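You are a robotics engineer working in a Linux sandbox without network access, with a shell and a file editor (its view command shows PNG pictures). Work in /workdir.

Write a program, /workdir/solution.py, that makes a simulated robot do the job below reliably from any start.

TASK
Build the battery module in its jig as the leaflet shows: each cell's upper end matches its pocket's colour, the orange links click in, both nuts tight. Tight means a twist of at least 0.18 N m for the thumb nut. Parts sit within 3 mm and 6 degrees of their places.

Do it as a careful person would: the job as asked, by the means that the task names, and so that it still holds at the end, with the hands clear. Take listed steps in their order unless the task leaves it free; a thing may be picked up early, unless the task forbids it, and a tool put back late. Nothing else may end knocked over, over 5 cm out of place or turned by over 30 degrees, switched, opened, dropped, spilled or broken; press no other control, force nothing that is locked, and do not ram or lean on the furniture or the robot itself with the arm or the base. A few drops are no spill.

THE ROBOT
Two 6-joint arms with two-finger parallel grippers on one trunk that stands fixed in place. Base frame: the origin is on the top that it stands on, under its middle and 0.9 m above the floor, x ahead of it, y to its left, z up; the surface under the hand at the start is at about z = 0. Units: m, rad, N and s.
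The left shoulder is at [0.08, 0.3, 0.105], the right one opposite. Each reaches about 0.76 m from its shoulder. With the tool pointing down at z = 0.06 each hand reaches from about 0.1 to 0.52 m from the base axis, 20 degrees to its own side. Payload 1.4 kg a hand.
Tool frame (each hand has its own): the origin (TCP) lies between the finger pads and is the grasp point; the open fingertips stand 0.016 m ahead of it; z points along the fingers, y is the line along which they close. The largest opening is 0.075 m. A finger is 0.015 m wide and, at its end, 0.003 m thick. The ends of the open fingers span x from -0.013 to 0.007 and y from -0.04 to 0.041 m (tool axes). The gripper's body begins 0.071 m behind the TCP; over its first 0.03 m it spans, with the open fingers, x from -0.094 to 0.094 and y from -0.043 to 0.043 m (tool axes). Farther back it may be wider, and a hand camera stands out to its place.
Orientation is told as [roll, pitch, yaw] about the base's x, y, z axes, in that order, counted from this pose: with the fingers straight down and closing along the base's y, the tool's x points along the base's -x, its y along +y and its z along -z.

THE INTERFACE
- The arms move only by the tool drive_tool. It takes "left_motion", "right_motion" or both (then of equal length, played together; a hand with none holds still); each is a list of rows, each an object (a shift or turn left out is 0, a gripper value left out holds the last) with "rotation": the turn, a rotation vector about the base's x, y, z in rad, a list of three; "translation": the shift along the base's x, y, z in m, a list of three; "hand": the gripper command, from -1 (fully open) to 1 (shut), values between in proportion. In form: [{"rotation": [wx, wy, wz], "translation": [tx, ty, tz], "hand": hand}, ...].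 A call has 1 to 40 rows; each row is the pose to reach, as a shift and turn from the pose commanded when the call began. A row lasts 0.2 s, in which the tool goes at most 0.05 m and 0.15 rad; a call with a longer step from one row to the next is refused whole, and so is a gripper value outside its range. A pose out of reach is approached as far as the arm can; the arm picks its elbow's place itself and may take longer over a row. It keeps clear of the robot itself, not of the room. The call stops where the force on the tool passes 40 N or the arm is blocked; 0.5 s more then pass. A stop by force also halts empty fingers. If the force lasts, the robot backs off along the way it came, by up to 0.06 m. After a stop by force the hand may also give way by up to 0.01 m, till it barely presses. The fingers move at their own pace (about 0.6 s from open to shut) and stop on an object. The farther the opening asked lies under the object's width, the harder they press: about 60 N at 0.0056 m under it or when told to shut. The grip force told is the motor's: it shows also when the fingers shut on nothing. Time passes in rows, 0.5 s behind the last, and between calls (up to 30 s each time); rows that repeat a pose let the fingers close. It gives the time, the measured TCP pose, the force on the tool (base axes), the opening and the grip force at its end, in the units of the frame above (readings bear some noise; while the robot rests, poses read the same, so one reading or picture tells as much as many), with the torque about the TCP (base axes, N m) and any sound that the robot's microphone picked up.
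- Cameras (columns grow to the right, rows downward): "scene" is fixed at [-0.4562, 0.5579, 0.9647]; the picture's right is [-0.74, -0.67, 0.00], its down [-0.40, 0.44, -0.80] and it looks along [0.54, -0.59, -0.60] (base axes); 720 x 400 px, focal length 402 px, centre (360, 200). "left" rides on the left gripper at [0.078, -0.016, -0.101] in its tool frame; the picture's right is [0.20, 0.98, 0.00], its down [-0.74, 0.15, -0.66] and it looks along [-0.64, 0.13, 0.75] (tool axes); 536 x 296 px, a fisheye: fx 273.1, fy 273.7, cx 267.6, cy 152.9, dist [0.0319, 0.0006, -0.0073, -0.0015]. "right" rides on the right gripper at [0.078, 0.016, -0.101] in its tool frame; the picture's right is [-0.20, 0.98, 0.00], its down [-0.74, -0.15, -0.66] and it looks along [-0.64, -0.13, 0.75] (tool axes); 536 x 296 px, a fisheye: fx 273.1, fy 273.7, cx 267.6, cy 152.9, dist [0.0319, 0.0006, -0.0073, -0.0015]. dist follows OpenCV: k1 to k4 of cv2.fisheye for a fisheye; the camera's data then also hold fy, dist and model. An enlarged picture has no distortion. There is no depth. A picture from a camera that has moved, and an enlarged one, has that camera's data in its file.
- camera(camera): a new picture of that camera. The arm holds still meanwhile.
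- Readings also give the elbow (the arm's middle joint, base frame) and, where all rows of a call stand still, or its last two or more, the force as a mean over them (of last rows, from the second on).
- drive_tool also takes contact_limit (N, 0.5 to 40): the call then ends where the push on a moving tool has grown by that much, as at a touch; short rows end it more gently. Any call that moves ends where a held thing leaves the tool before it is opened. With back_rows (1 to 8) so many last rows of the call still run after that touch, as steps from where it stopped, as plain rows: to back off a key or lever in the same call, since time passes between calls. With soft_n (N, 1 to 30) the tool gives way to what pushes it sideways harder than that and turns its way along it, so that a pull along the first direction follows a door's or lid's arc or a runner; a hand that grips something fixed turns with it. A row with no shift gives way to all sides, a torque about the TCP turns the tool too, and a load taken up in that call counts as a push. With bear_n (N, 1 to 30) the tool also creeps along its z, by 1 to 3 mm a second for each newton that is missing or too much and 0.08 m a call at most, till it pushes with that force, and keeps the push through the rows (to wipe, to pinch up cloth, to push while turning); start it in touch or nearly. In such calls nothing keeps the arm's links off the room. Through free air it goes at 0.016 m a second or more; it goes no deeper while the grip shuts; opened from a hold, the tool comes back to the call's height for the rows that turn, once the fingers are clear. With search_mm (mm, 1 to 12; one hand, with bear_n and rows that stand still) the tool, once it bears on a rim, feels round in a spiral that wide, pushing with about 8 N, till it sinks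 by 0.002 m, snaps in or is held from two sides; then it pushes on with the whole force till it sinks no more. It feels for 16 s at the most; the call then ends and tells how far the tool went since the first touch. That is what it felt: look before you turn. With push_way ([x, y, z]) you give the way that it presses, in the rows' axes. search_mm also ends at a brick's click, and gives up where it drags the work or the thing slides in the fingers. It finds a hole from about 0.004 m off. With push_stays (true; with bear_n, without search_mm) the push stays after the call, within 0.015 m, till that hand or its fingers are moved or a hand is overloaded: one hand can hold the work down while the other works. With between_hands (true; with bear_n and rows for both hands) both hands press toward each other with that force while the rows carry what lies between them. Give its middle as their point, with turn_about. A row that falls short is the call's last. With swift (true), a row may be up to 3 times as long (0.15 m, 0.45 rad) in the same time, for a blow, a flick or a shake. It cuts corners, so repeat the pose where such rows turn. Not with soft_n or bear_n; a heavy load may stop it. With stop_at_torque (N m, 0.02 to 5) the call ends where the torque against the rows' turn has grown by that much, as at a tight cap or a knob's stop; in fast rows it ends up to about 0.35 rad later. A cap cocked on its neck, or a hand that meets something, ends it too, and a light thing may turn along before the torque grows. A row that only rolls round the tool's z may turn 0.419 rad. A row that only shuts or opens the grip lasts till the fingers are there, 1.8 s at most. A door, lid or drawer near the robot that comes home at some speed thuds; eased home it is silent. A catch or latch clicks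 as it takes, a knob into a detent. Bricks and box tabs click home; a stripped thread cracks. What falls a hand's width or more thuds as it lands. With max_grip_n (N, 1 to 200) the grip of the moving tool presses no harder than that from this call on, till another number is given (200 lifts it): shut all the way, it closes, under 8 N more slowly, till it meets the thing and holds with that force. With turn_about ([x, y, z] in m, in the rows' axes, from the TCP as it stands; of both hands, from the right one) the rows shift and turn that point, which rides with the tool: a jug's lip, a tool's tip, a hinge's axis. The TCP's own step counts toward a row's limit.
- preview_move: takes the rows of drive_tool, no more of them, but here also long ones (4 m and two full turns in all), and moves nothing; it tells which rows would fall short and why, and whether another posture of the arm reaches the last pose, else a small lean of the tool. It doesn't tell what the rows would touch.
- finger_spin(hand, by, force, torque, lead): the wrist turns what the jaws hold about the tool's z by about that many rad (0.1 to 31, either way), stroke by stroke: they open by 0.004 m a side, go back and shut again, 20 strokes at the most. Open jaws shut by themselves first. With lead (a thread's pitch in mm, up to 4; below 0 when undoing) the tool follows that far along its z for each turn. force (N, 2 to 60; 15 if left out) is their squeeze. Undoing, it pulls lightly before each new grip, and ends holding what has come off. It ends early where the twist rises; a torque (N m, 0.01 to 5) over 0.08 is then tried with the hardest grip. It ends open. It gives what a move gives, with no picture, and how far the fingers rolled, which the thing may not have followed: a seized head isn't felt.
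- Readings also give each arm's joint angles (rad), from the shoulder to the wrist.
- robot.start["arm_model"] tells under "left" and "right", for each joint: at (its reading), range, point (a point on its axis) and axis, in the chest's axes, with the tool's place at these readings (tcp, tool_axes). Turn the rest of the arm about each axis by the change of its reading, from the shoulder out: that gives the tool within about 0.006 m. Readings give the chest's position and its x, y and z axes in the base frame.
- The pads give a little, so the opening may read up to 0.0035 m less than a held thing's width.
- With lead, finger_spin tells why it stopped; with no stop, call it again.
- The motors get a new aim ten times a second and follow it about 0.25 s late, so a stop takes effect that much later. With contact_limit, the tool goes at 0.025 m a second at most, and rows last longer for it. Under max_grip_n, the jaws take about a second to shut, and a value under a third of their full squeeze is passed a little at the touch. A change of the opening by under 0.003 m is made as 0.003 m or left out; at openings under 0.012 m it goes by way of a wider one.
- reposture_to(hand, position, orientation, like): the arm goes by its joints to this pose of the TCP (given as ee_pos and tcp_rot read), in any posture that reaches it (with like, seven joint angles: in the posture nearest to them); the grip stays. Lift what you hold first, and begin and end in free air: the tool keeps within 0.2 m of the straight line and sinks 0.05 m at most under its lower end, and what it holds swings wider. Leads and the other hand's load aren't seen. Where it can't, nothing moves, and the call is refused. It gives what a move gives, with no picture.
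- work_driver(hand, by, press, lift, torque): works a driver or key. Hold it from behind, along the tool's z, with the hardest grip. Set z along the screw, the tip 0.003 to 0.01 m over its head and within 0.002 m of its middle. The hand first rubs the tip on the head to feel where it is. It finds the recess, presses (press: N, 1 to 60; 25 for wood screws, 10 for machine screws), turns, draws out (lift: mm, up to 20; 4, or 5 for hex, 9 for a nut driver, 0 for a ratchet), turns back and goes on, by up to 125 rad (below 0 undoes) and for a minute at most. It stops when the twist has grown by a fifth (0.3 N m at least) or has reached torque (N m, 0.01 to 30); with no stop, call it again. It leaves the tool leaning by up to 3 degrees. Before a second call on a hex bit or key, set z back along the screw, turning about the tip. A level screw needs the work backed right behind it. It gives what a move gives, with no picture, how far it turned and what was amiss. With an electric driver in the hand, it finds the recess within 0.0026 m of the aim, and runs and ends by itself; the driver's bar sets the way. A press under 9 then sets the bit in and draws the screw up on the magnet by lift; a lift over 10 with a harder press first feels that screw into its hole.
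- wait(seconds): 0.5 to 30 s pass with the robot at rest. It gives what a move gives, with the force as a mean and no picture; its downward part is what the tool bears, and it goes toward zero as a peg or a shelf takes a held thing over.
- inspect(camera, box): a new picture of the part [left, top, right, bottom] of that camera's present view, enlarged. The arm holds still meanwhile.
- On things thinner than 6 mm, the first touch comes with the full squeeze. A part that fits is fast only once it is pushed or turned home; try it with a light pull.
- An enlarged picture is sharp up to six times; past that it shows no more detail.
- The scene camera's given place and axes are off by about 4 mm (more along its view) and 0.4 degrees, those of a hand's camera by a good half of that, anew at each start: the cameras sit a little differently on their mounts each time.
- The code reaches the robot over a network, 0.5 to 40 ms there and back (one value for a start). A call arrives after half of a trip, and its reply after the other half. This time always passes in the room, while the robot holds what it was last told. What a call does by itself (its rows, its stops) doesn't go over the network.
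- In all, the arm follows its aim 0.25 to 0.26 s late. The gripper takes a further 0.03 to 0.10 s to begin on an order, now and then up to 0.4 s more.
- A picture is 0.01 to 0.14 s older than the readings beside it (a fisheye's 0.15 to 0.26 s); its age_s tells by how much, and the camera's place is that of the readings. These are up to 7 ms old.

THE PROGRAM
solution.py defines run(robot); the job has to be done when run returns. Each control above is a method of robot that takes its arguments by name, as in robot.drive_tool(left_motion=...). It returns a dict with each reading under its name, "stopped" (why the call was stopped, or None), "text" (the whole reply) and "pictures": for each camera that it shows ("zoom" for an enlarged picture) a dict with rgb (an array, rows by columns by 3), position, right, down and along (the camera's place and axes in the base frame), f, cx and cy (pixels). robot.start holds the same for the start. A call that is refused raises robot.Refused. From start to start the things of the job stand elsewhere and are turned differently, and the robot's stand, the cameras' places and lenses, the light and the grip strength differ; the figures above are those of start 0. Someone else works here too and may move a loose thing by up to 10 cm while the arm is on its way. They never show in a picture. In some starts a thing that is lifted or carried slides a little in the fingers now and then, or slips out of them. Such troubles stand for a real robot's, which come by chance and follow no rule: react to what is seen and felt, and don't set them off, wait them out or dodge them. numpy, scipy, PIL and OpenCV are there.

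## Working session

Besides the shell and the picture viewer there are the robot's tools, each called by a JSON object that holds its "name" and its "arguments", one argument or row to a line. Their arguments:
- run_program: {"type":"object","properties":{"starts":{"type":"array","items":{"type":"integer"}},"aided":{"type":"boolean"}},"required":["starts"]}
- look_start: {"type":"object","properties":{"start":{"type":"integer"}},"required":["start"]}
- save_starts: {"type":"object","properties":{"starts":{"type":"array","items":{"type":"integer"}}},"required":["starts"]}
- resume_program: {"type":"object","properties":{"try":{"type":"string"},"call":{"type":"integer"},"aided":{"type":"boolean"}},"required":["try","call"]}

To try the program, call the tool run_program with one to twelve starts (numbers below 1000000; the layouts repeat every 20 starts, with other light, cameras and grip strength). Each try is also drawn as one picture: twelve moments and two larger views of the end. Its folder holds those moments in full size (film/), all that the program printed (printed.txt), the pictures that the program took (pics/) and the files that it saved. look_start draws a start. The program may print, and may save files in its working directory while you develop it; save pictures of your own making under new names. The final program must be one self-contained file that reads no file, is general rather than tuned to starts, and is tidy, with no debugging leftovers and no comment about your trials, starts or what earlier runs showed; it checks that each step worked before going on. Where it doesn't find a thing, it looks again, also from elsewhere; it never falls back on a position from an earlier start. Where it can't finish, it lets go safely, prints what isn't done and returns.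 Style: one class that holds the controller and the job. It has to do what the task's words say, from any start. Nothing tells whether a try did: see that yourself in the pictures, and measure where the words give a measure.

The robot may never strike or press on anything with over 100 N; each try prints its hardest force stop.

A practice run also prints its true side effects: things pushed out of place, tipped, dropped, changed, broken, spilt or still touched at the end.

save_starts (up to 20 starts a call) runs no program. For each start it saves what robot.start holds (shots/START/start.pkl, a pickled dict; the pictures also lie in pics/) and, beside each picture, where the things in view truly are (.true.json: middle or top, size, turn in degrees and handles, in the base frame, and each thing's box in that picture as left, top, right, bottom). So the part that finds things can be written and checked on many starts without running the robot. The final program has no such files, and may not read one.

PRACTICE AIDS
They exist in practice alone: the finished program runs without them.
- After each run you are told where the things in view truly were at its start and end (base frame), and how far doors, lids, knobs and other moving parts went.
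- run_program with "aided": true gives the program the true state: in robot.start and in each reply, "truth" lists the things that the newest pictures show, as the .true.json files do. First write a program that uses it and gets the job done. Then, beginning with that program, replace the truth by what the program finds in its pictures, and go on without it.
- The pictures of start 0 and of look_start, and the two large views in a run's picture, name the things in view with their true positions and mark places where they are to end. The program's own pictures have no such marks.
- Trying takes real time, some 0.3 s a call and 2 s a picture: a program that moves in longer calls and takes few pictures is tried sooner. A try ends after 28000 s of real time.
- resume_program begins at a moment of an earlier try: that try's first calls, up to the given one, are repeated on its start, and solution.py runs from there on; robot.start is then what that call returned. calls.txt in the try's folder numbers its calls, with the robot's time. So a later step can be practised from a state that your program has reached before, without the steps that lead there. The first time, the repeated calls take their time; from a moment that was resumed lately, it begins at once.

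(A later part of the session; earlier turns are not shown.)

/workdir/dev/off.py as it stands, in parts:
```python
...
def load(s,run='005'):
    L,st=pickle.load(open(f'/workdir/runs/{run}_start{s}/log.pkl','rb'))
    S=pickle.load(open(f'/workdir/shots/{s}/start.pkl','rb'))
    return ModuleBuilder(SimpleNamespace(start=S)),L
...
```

{"name": "run_program", "arguments": {
  "starts": [185,186,187,188,189,190,191,192,193,194]
}}

```text
start 185: the program ran to its end; ended at 1602 s after 1022 calls; force stops 0; side effects: none; picture: runs/057_start185/film.png
truly, at the start (base frame, m): module cell middle [0.284, 0.401, 0.045], turned -90.0 degrees; module cell middle [0.284, 0.329, 0.045], turned -90.0 degrees; module cell middle [0.284, 0.365, 0.045], turned -90.0 degrees; module cell middle [0.284, 0.293, 0.045], turned -90.0 degrees; module cell middle [0.284, 0.257, 0.045], turned -90.0 degrees; module cell middle [0.328, 0.401, 0.045], turned -90.0 degrees; module cell middle [0.328, 0.329, 0.045], turned -90.0 degrees; module cell middle [0.328, 0.365, 0.045], turned -90.0 degrees; module cell middle [0.328, 0.293, 0.045], turned -90.0 degrees; module cell middle [0.328, 0.257, 0.045], turned -90.0 degrees; upper cell holder middle [0.356, 0.127, 0.018], turned -90.0 degrees; protection board middle [0.386, 0.329, 0.023], turned -90.0 degrees; module lid middle [0.382, -0.214, 0.026], turned -90.0 degrees; cell link middle [0.286, -0.132, 0.019], turned -90.0 degrees; cell link middle [0.286, -0.17, 0.019], turned -90.0 degrees; cell link middle [0.286, -0.208, 0.019], turned -90.0 degrees
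truly, at the end (base frame, m): module cell middle [0.273, 0.155, 0.05], turned -87.0 degrees; module cell middle [0.273, 0.072, 0.05], turned -119.0 degrees; module cell middle [0.272, 0.099, 0.05], turned -42.0 degrees; module cell middle [0.239, 0.155, 0.05], turned -86.0 degrees; module cell middle [0.239, 0.071, 0.05], turned -89.0 degrees; module cell middle [0.273, 0.184, 0.05], turned -72.0 degrees; module cell middle [0.24, 0.184, 0.05], turned -91.0 degrees; module cell middle [0.273, 0.127, 0.05], turned -83.0 degrees; module cell middle [0.239, 0.128, 0.05], turned -87.0 degrees; module cell middle [0.239, 0.099, 0.05], turned -1.0 degrees; upper cell holder middle [0.256, 0.128, 0.08], turned -90.0 degrees; protection board middle [0.256, 0.127, 0.097], turned -90.0 degrees; module lid middle [0.256, 0.128, 0.099], turned -90.0 degrees; thumb nut middle [0.256, 0.045, 0.119], turned -90.0 degrees; wheel hub bearing middle [0.32, -0.47, 0.041], slid to 0.0 (shut 0.0, open 0.007); wheel hub middle [0.32, -0.47, 0.019], turned 0.0 degrees
truly, parts that move: wheel hub bearing slides from 0 (shut) to 7 (open) mm: 0 at the start, 0 to 0 on the way, 0 at the end
The module is built and both nuts are tight.

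start 186: the program ran to its end; ended at 1542 s after 1018 calls; force stops 0; side effects: none; picture: runs/057_start186/film.png
truly, at the start (base frame, m): module cell middle [0.284, 0.401, 0.045], turned -90.0 degrees; module cell middle [0.284, 0.329, 0.045], turned -90.0 degrees; module cell middle [0.284, 0.365, 0.045], turned -90.0 degrees; module cell middle [0.284, 0.293, 0.045], turned -90.0 degrees; module cell middle [0.284, 0.257, 0.045], turned -90.0 degrees; module cell middle [0.328, 0.401, 0.045], turned -90.0 degrees; module cell middle [0.328, 0.329, 0.045], turned -90.0 degrees; module cell middle [0.328, 0.365, 0.045], turned -90.0 degrees; module cell middle [0.328, 0.293, 0.045], turned -90.0 degrees; module cell middle [0.328, 0.257, 0.045], turned -90.0 degrees; upper cell holder middle [0.356, 0.127, 0.018], turned -90.0 degrees; protection board middle [0.386, 0.329, 0.023], turned -90.0 degrees; module lid middle [0.382, -0.214, 0.026], turned -90.0 degrees; cell link middle [0.286, -0.132, 0.019], turned -90.0 degrees; cell link middle [0.286, -0.17, 0.019], turned -90.0 degrees; cell link middle [0.286, -0.208, 0.019], turned -90.0 degrees
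truly, at the end (base frame, m): module cell middle [0.273, 0.155, 0.05], turned -90.0 degrees; module cell middle [0.273, 0.072, 0.05], turned -121.0 degrees; module cell middle [0.272, 0.099, 0.05], turned -46.0 degrees; module cell middle [0.239, 0.155, 0.05], turned -91.0 degrees; module cell middle [0.239, 0.071, 0.05], turned -31.0 degrees; module cell middle [0.273, 0.183, 0.05], turned -91.0 degrees; module cell middle [0.24, 0.184, 0.05], turned -91.0 degrees; module cell middle [0.272, 0.127, 0.05], turned -91.0 degrees; module cell middle [0.24, 0.127, 0.05], turned -91.0 degrees; module cell middle [0.24, 0.1, 0.05], turned -1.0 degrees; upper cell holder middle [0.256, 0.128, 0.08], turned -90.0 degrees; protection board middle [0.256, 0.128, 0.097], turned -90.0 degrees; module lid middle [0.256, 0.128, 0.099], turned -90.0 degrees; thumb nut middle [0.256, 0.045, 0.119], turned -86.0 degrees; thumb nut middle [0.256, 0.209, 0.119], turned -72.0 degrees; wheel hub bearing middle [0.32, -0.47, 0.041], slid to 0.0 (shut 0.0, open 0.007)
truly, parts that move: wheel hub bearing slides from 0 (shut) to 7 (open) mm: 0 at the start, 0 to 0 on the way, 0 at the end
The module is built and both nuts are tight.

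start 187: the program ran to its end; ended at 1535 s after 996 calls; force stops 0; side effects: none; picture: runs/057_start187/film.png
truly, at the start (base frame, m): module cell middle [0.284, 0.401, 0.045], turned -90.0 degrees; module cell middle [0.284, 0.329, 0.045], turned -90.0 degrees; module cell middle [0.284, 0.365, 0.045], turned -90.0 degrees; module cell middle [0.284, 0.293, 0.045], turned -90.0 degrees; module cell middle [0.284, 0.257, 0.045], turned -90.0 degrees; module cell middle [0.328, 0.401, 0.045], turned -90.0 degrees; module cell middle [0.328, 0.329, 0.045], turned -90.0 degrees; module cell middle [0.328, 0.365, 0.045], turned -90.0 degrees; module cell middle [0.328, 0.293, 0.045], turned -90.0 degrees; module cell middle [0.328, 0.257, 0.045], turned -90.0 degrees; upper cell holder middle [0.356, 0.127, 0.018], turned -90.0 degrees; protection board middle [0.386, 0.329, 0.023], turned -90.0 degrees; module lid middle [0.382, -0.214, 0.026], turned -90.0 degrees; cell link middle [0.286, -0.132, 0.019], turned -90.0 degrees; cell link middle [0.286, -0.17, 0.019], turned -90.0 degrees; cell link middle [0.286, -0.208, 0.019], turned -90.0 degrees
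truly, at the end (base frame, m): module cell middle [0.272, 0.155, 0.05], turned -91.0 degrees; module cell middle [0.272, 0.072, 0.05], turned 0.0 degrees; module cell middle [0.272, 0.099, 0.05], turned -46.0 degrees; module cell middle [0.24, 0.156, 0.05], turned -88.0 degrees; module cell middle [0.239, 0.072, 0.05], turned -111.0 degrees; module cell middle [0.273, 0.183, 0.05], turned -92.0 degrees; module cell middle [0.24, 0.184, 0.05], turned -92.0 degrees; module cell middle [0.272, 0.127, 0.05], turned -92.0 degrees; module cell middle [0.24, 0.128, 0.05], turned -90.0 degrees; module cell middle [0.238, 0.099, 0.05], turned -76.0 degrees; upper cell holder middle [0.256, 0.128, 0.08], turned -90.0 degrees; protection board middle [0.255, 0.128, 0.097], turned -90.0 degrees; module lid middle [0.256, 0.127, 0.099], turned -90.0 degrees; thumb nut middle [0.256, 0.045, 0.119], turned -80.0 degrees; wheel hub bearing middle [0.32, -0.47, 0.041], slid to 0.0 (shut 0.0, open 0.007); wheel hub middle [0.32, -0.47, 0.019], turned 0.0 degrees
truly, parts that move: wheel hub bearing slides from 0 (shut) to 7 (open) mm: 0 at the start, 0 to 0 on the way, 0 at the end
The module is built and both nuts are tight.

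start 188: the program ran to its end; ended at 1603 s after 1039 calls; force stops 0; side effects: none; picture: runs/057_start188/film.png
truly, at the start (base frame, m): module cell middle [0.284, 0.401, 0.045], turned -90.0 degrees; module cell middle [0.284, 0.329, 0.045], turned -90.0 degrees; module cell middle [0.284, 0.365, 0.045], turned -90.0 degrees; module cell middle [0.284, 0.293, 0.045], turned -90.0 degrees; module cell middle [0.284, 0.257, 0.045], turned -90.0 degrees; module cell middle [0.328, 0.401, 0.045], turned -90.0 degrees; module cell middle [0.328, 0.329, 0.045], turned -90.0 degrees; module cell middle [0.328, 0.365, 0.045], turned -90.0 degrees; module cell middle [0.328, 0.293, 0.045], turned -90.0 degrees; module cell middle [0.328, 0.257, 0.045], turned -90.0 degrees; upper cell holder middle [0.356, 0.127, 0.018], turned -90.0 degrees; protection board middle [0.386, 0.329, 0.023], turned -90.0 degrees; module lid middle [0.382, -0.214, 0.026], turned -90.0 degrees; cell link middle [0.286, -0.132, 0.019], turned -90.0 degrees; cell link middle [0.286, -0.17, 0.019], turned -90.0 degrees; cell link middle [0.286, -0.208, 0.019], turned -90.0 degrees
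truly, at the end (base frame, m): module cell middle [0.273, 0.154, 0.05], turned -89.0 degrees; module cell middle [0.273, 0.071, 0.05], turned -120.0 degrees; module cell middle [0.272, 0.099, 0.05], turned -45.0 degrees; module cell middle [0.24, 0.155, 0.05], turned -90.0 degrees; module cell middle [0.239, 0.071, 0.05], turned -30.0 degrees; module cell middle [0.272, 0.183, 0.05], turned -89.0 degrees; module cell middle [0.24, 0.183, 0.05], turned -89.0 degrees; module cell middle [0.272, 0.127, 0.05], turned -88.0 degrees; module cell middle [0.24, 0.127, 0.05], turned -89.0 degrees; module cell middle [0.24, 0.099, 0.05], turned 0.0 degrees; upper cell holder middle [0.256, 0.127, 0.08], turned -90.0 degrees; protection board middle [0.255, 0.127, 0.097], turned -90.0 degrees; module lid middle [0.256, 0.127, 0.099], turned -90.0 degrees; thumb nut middle [0.256, 0.045, 0.119], turned -178.0 degrees; wheel hub bearing middle [0.32, -0.47, 0.041], slid to 0.0 (shut 0.0, open 0.007); wheel hub middle [0.32, -0.47, 0.019], turned 0.0 degrees
truly, parts that move: wheel hub bearing slides from 0 (shut) to 7 (open) mm: 0 at the start, 0 to 0 on the way, 0 at the end
The module is built and both nuts are tight.

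start 189: the program ran to its end; ended at 1624 s after 1057 calls; force stops 0; side effects: none; picture: runs/057_start189/film.png
truly, at the start (base frame, m): module cell middle [0.284, 0.401, 0.045], turned -90.0 degrees; module cell middle [0.284, 0.329, 0.045], turned -90.0 degrees; module cell middle [0.284, 0.365, 0.045], turned -90.0 degrees; module cell middle [0.284, 0.293, 0.045], turned -90.0 degrees; module cell middle [0.284, 0.257, 0.045], turned -90.0 degrees; module cell middle [0.328, 0.401, 0.045], turned -90.0 degrees; module cell middle [0.328, 0.329, 0.045], turned -90.0 degrees; module cell middle [0.328, 0.365, 0.045], turned -90.0 degrees; module cell middle [0.328, 0.293, 0.045], turned -90.0 degrees; module cell middle [0.328, 0.257, 0.045], turned -90.0 degrees; upper cell holder middle [0.356, 0.127, 0.018], turned -90.0 degrees; protection board middle [0.386, 0.329, 0.023], turned -90.0 degrees; module lid middle [0.382, -0.214, 0.026], turned -90.0 degrees; cell link middle [0.286, -0.132, 0.019], turned -90.0 degrees; cell link middle [0.286, -0.17, 0.019], turned -90.0 degrees; cell link middle [0.286, -0.208, 0.019], turned -90.0 degrees
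truly, at the end (base frame, m): module cell middle [0.273, 0.155, 0.05], turned -92.0 degrees; module cell middle [0.272, 0.071, 0.05], turned -120.0 degrees; module cell middle [0.272, 0.099, 0.05], turned -46.0 degrees; module cell middle [0.24, 0.155, 0.05], turned -91.0 degrees; module cell middle [0.239, 0.071, 0.05], turned -31.0 degrees; module cell middle [0.273, 0.183, 0.05], turned -91.0 degrees; module cell middle [0.239, 0.183, 0.05], turned -90.0 degrees; module cell middle [0.273, 0.127, 0.05], turned -90.0 degrees; module cell middle [0.24, 0.127, 0.05], turned -91.0 degrees; module cell middle [0.24, 0.099, 0.05], turned 0.0 degrees; upper cell holder middle [0.256, 0.128, 0.08], turned -90.0 degrees; protection board middle [0.256, 0.128, 0.097], turned -90.0 degrees; module lid middle [0.256, 0.127, 0.099], turned -90.0 degrees; thumb nut middle [0.256, 0.045, 0.119], turned -79.0 degrees; wheel hub bearing middle [0.32, -0.47, 0.041], slid to 0.0 (shut 0.0, open 0.007); wheel hub middle [0.32, -0.47, 0.019], turned 0.0 degrees
truly, parts that move: wheel hub bearing slides from 0 (shut) to 7 (open) mm: 0 at the start, 0 to 0 on the way, 0 at the end
The module is built and both nuts are tight.

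start 190: the program ran to its end; ended at 1609 s after 1063 calls; force stops 0; side effects: none; picture: runs/057_start190/film.png
truly, at the start (base frame, m): module cell middle [0.284, 0.401, 0.045], turned -90.0 degrees; module cell middle [0.284, 0.329, 0.045], turned -90.0 degrees; module cell middle [0.284, 0.365, 0.045], turned -90.0 degrees; module cell middle [0.284, 0.293, 0.045], turned -90.0 degrees; module cell middle [0.284, 0.257, 0.045], turned -90.0 degrees; module cell middle [0.328, 0.401, 0.045], turned -90.0 degrees; module cell middle [0.328, 0.329, 0.045], turned -90.0 degrees; module cell middle [0.328, 0.365, 0.045], turned -90.0 degrees; module cell middle [0.328, 0.293, 0.045], turned -90.0 degrees; module cell middle [0.328, 0.257, 0.045], turned -90.0 degrees; upper cell holder middle [0.356, 0.127, 0.018], turned -90.0 degrees; protection board middle [0.386, 0.329, 0.023], turned -90.0 degrees; module lid middle [0.382, -0.214, 0.026], turned -90.0 degrees; cell link middle [0.286, -0.132, 0.019], turned -90.0 degrees; cell link middle [0.286, -0.17, 0.019], turned -90.0 degrees; cell link middle [0.286, -0.208, 0.019], turned -90.0 degrees
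truly, at the end (base frame, m): module cell middle [0.273, 0.155, 0.05], turned -89.0 degrees; module cell middle [0.272, 0.071, 0.05], turned 1.0 degrees; module cell middle [0.273, 0.1, 0.05], turned -42.0 degrees; module cell middle [0.24, 0.156, 0.05], turned -88.0 degrees; module cell middle [0.239, 0.072, 0.05], turned -85.0 degrees; module cell middle [0.273, 0.183, 0.05], turned -89.0 degrees; module cell middle [0.24, 0.184, 0.05], turned -88.0 degrees; module cell middle [0.272, 0.127, 0.05], turned -87.0 degrees; module cell middle [0.24, 0.128, 0.05], turned -87.0 degrees; module cell middle [0.24, 0.1, 0.05], turned -68.0 degrees; upper cell holder middle [0.256, 0.127, 0.08], turned -90.0 degrees; protection board middle [0.255, 0.128, 0.097], turned -90.0 degrees; module lid middle [0.256, 0.128, 0.099], turned -90.0 degrees; thumb nut middle [0.256, 0.045, 0.119], turned 176.0 degrees; wheel hub bearing middle [0.32, -0.47, 0.041], slid to 0.0 (shut 0.0, open 0.007); wheel hub middle [0.32, -0.47, 0.019], turned 0.0 degrees
truly, parts that move: wheel hub bearing slides from 0 (shut) to 7 (open) mm: 0 at the start, 0 to 0 on the way, 0 at the end
The module is built and both nuts are tight.

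start 191: the program ran to its end; ended at 1563 s after 1038 calls; force stops 0; side effects: none; picture: runs/057_start191/film.png
truly, at the start (base frame, m): module cell middle [0.284, 0.401, 0.045], turned -90.0 degrees; module cell middle [0.284, 0.329, 0.045], turned -90.0 degrees; module cell middle [0.284, 0.365, 0.045], turned -90.0 degrees; module cell middle [0.284, 0.293, 0.045], turned -90.0 degrees; module cell middle [0.284, 0.257, 0.045], turned -90.0 degrees; module cell middle [0.328, 0.401, 0.045], turned -90.0 degrees; module cell middle [0.328, 0.329, 0.045], turned -90.0 degrees; module cell middle [0.328, 0.365, 0.045], turned -90.0 degrees; module cell middle [0.328, 0.293, 0.045], turned -90.0 degrees; module cell middle [0.328, 0.257, 0.045], turned -90.0 degrees; upper cell holder middle [0.356, 0.127, 0.018], turned -90.0 degrees; protection board middle [0.386, 0.329, 0.023], turned -90.0 degrees; module lid middle [0.382, -0.214, 0.026], turned -90.0 degrees; cell link middle [0.286, -0.132, 0.019], turned -90.0 degrees; cell link middle [0.286, -0.17, 0.019], turned -90.0 degrees; cell link middle [0.286, -0.208, 0.019], turned -90.0 degrees
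truly, at the end (base frame, m): module cell middle [0.273, 0.155, 0.05], turned -89.0 degrees; module cell middle [0.273, 0.072, 0.05], turned -120.0 degrees; module cell middle [0.272, 0.099, 0.05], turned -45.0 degrees; module cell middle [0.239, 0.156, 0.05], turned -90.0 degrees; module cell middle [0.239, 0.072, 0.05], turned -115.0 degrees; module cell middle [0.273, 0.184, 0.05], turned -89.0 degrees; module cell middle [0.24, 0.184, 0.05], turned -90.0 degrees; module cell middle [0.273, 0.128, 0.05], turned -90.0 degrees; module cell middle [0.24, 0.128, 0.05], turned -90.0 degrees; module cell middle [0.239, 0.1, 0.05], turned -74.0 degrees; upper cell holder middle [0.256, 0.128, 0.08], turned -90.0 degrees; protection board middle [0.256, 0.128, 0.097], turned -90.0 degrees; module lid middle [0.256, 0.128, 0.099], turned -90.0 degrees; thumb nut middle [0.256, 0.045, 0.119], turned -180.0 degrees; thumb nut middle [0.256, 0.209, 0.119], turned -175.0 degrees; wheel hub bearing middle [0.32, -0.47, 0.041], slid to 0.0 (shut 0.0, open 0.007)
truly, parts that move: wheel hub bearing slides from 0 (shut) to 7 (open) mm: 0 at the start, 0 to 0 on the way, 0 at the end
The module is built and both nuts are tight.

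start 192: the program ran to its end; ended at 1603 s after 1055 calls; force stops 0; side effects: none; picture: runs/057_start192/film.png
truly, at the start (base frame, m): module cell middle [0.284, 0.401, 0.045], turned -90.0 degrees; module cell middle [0.284, 0.329, 0.045], turned -90.0 degrees; module cell middle [0.284, 0.365, 0.045], turned -90.0 degrees; module cell middle [0.284, 0.293, 0.045], turned -90.0 degrees; module cell middle [0.284, 0.257, 0.045], turned -90.0 degrees; module cell middle [0.328, 0.401, 0.045], turned -90.0 degrees; module cell middle [0.328, 0.329, 0.045], turned -90.0 degrees; module cell middle [0.328, 0.365, 0.045], turned -90.0 degrees; module cell middle [0.328, 0.293, 0.045], turned -90.0 degrees; module cell middle [0.328, 0.257, 0.045], turned -90.0 degrees; upper cell holder middle [0.356, 0.127, 0.018], turned -90.0 degrees; protection board middle [0.386, 0.329, 0.023], turned -90.0 degrees; module lid middle [0.382, -0.214, 0.026], turned -90.0 degrees; cell link middle [0.286, -0.132, 0.019], turned -90.0 degrees; cell link middle [0.286, -0.17, 0.019], turned -90.0 degrees; cell link middle [0.286, -0.208, 0.019], turned -90.0 degrees
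truly, at the end (base frame, m): module cell middle [0.273, 0.155, 0.05], turned -90.0 degrees; module cell middle [0.273, 0.071, 0.05], turned -120.0 degrees; module cell middle [0.273, 0.099, 0.05], turned -45.0 degrees; module cell middle [0.24, 0.155, 0.05], turned -90.0 degrees; module cell middle [0.239, 0.071, 0.05], turned -89.0 degrees; module cell middle [0.273, 0.183, 0.05], turned -90.0 degrees; module cell middle [0.24, 0.183, 0.05], turned -90.0 degrees; module cell middle [0.272, 0.128, 0.05], turned -90.0 degrees; module cell middle [0.239, 0.127, 0.05], turned -91.0 degrees; module cell middle [0.24, 0.1, 0.05], turned 1.0 degrees; upper cell holder middle [0.256, 0.128, 0.08], turned -90.0 degrees; protection board middle [0.256, 0.127, 0.097], turned -90.0 degrees; module lid middle [0.256, 0.126, 0.099], turned -90.0 degrees; thumb nut middle [0.256, 0.045, 0.119], turned -74.0 degrees; thumb nut middle [0.256, 0.209, 0.119], turned 169.0 degrees; wheel hub bearing middle [0.32, -0.47, 0.041], slid to 0.0 (shut 0.0, open 0.007)
truly, parts that move: wheel hub bearing slides from 0 (shut) to 7 (open) mm: 0 at the start, 0 to 0 on the way, 0 at the end
The module is built and both nuts are tight.

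start 193: the program ran to its end; ended at 1582 s after 1040 calls; force stops 0; side effects: none; picture: runs/057_start193/film.png
truly, at the start (base frame, m): module cell middle [0.284, 0.401, 0.045], turned -90.0 degrees; module cell middle [0.284, 0.329, 0.045], turned -90.0 degrees; module cell middle [0.284, 0.365, 0.045], turned -90.0 degrees; module cell middle [0.284, 0.293, 0.045], turned -90.0 degrees; module cell middle [0.284, 0.257, 0.045], turned -90.0 degrees; module cell middle [0.328, 0.401, 0.045], turned -90.0 degrees; module cell middle [0.328, 0.329, 0.045], turned -90.0 degrees; module cell middle [0.328, 0.365, 0.045], turned -90.0 degrees; module cell middle [0.328, 0.293, 0.045], turned -90.0 degrees; module cell middle [0.328, 0.257, 0.045], turned -90.0 degrees; upper cell holder middle [0.356, 0.127, 0.018], turned -90.0 degrees; protection board middle [0.386, 0.329, 0.023], turned -90.0 degrees; module lid middle [0.382, -0.214, 0.026], turned -90.0 degrees; cell link middle [0.286, -0.132, 0.019], turned -90.0 degrees; cell link middle [0.286, -0.17, 0.019], turned -90.0 degrees; cell link middle [0.286, -0.208, 0.019], turned -90.0 degrees
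truly, at the end (base frame, m): module cell middle [0.273, 0.155, 0.05], turned -95.0 degrees; module cell middle [0.273, 0.071, 0.05], turned -1.0 degrees; module cell middle [0.272, 0.099, 0.05], turned -46.0 degrees; module cell middle [0.239, 0.155, 0.05], turned -92.0 degrees; module cell middle [0.24, 0.071, 0.05], turned -31.0 degrees; module cell middle [0.273, 0.183, 0.05], turned -91.0 degrees; module cell middle [0.24, 0.183, 0.05], turned -92.0 degrees; module cell middle [0.272, 0.126, 0.05], turned -91.0 degrees; module cell middle [0.24, 0.127, 0.05], turned -90.0 degrees; module cell middle [0.239, 0.1, 0.05], turned -72.0 degrees; upper cell holder middle [0.256, 0.127, 0.08], turned -90.0 degrees; protection board middle [0.256, 0.127, 0.097], turned -90.0 degrees; module lid middle [0.256, 0.126, 0.099], turned -90.0 degrees; thumb nut middle [0.256, 0.045, 0.119], turned -176.0 degrees; thumb nut middle [0.256, 0.209, 0.119], turned -172.0 degrees; wheel hub bearing middle [0.32, -0.47, 0.041], slid to 0.0 (shut 0.0, open 0.007)
truly, parts that move: wheel hub bearing slides from 0 (shut) to 7 (open) mm: 0 at the start, 0 to 0 on the way, 0 at the end
The module is built and both nuts are tight.

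start 194: the program ran to its end; ended at 1564 s after 1034 calls; force stops 0; side effects: none; picture: runs/057_start194/film.png
truly, at the start (base frame, m): module cell middle [0.284, 0.401, 0.045], turned -90.0 degrees; module cell middle [0.284, 0.329, 0.045], turned -90.0 degrees; module cell middle [0.284, 0.365, 0.045], turned -90.0 degrees; module cell middle [0.284, 0.293, 0.045], turned -90.0 degrees; module cell middle [0.284, 0.257, 0.045], turned -90.0 degrees; module cell middle [0.328, 0.401, 0.045], turned -90.0 degrees; module cell middle [0.328, 0.329, 0.045], turned -90.0 degrees; module cell middle [0.328, 0.365, 0.045], turned -90.0 degrees; module cell middle [0.328, 0.293, 0.045], turned -90.0 degrees; module cell middle [0.328, 0.257, 0.045], turned -90.0 degrees; upper cell holder middle [0.356, 0.127, 0.018], turned -90.0 degrees; protection board middle [0.386, 0.329, 0.023], turned -90.0 degrees; module lid middle [0.382, -0.214, 0.026], turned -90.0 degrees; cell link middle [0.286, -0.132, 0.019], turned -90.0 degrees; cell link middle [0.286, -0.17, 0.019], turned -90.0 degrees; cell link middle [0.286, -0.208, 0.019], turned -90.0 degrees
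truly, at the end (base frame, m): module cell middle [0.273, 0.155, 0.05], turned -90.0 degrees; module cell middle [0.272, 0.071, 0.05], turned -120.0 degrees; module cell middle [0.272, 0.099, 0.05], turned -46.0 degrees; module cell middle [0.24, 0.156, 0.05], turned -91.0 degrees; module cell middle [0.239, 0.072, 0.05], turned -30.0 degrees; module cell middle [0.273, 0.183, 0.05], turned -91.0 degrees; module cell middle [0.24, 0.184, 0.05], turned -92.0 degrees; module cell middle [0.273, 0.127, 0.05], turned -90.0 degrees; module cell middle [0.24, 0.128, 0.05], turned -91.0 degrees; module cell middle [0.24, 0.1, 0.05], turned -72.0 degrees; upper cell holder middle [0.256, 0.128, 0.08], turned -90.0 degrees; protection board middle [0.256, 0.127, 0.097], turned -90.0 degrees; module lid middle [0.256, 0.127, 0.099], turned -91.0 degrees; thumb nut middle [0.256, 0.045, 0.119], turned -73.0 degrees; wheel hub bearing middle [0.32, -0.47, 0.041], slid to 0.0 (shut 0.0, open 0.007); wheel hub middle [0.32, -0.47, 0.019], turned 0.0 degrees
truly, parts that move: wheel hub bearing slides from 0 (shut) to 7 (open) mm: 0 at the start, 0 to 0 on the way, 0 at the end
The module is built and both nuts are tight.
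```

```bash
cd /workdir; cmp solution.py runs/057_start194/solution.py && echo "solution.py is the tested file"; python3 dev/check.py 057_; python3 - <<'E'
import glob,json,numpy as np
for d in sorted(glob.glob('runs/057_start*')):
    fs=sorted(glob.glob(d+'/pics/*_zoom.json'),key=lambda f:int(f.split('/')[-1].split('_')[0]));J=[json.load(open(f)) for f in fs];n=[int(f.split('/')[-1].split('_')[0]) for f in fs]
    f0=np.median([j['f'] for j in J]);P=np.array([j['position'] for j in J])
    print(d[-3:],'pics',len(J),'enlarged later',[k for k,j in zip(n,J) if k>70 and j['f']>1.25*f0],'low looks',int((P[:,2]<.168).sum()))
E
```

```text
solution.py is the tested file
185 pics 224 enlarged later [] low looks 47
186 pics 212 enlarged later [] low looks 43
187 pics 212 enlarged later [] low looks 44
188 pics 220 enlarged later [] low looks 48
189 pics 219 enlarged later [] low looks 45
190 pics 212 enlarged later [] low looks 47
191 pics 211 enlarged later [] low looks 51
192 pics 230 enlarged later [] low looks 48
193 pics 215 enlarged later [] low looks 44
194 pics 216 enlarged later [] low looks 45
```

View /tmp/m.png

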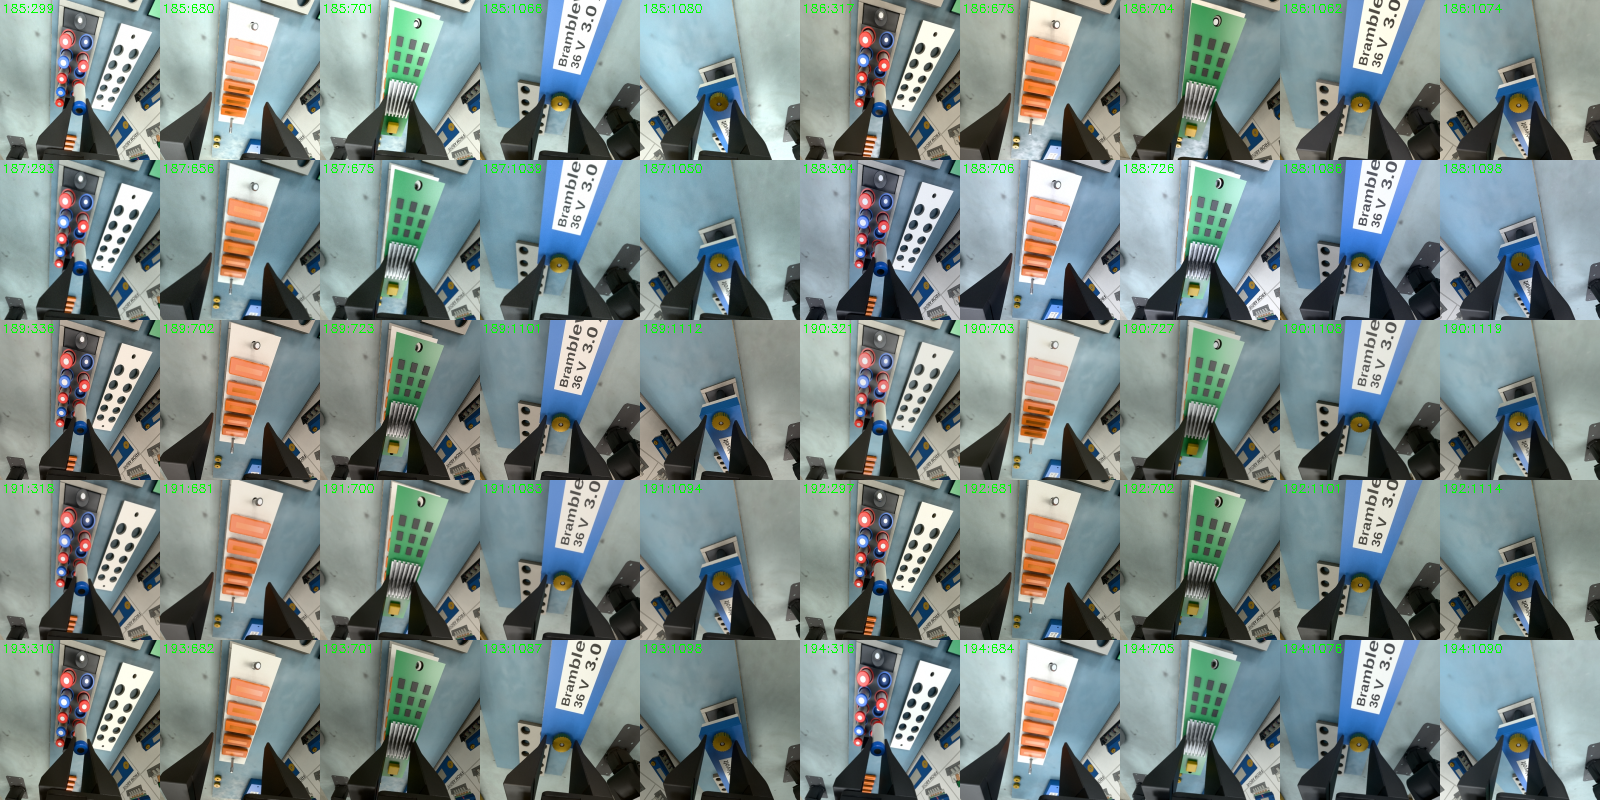

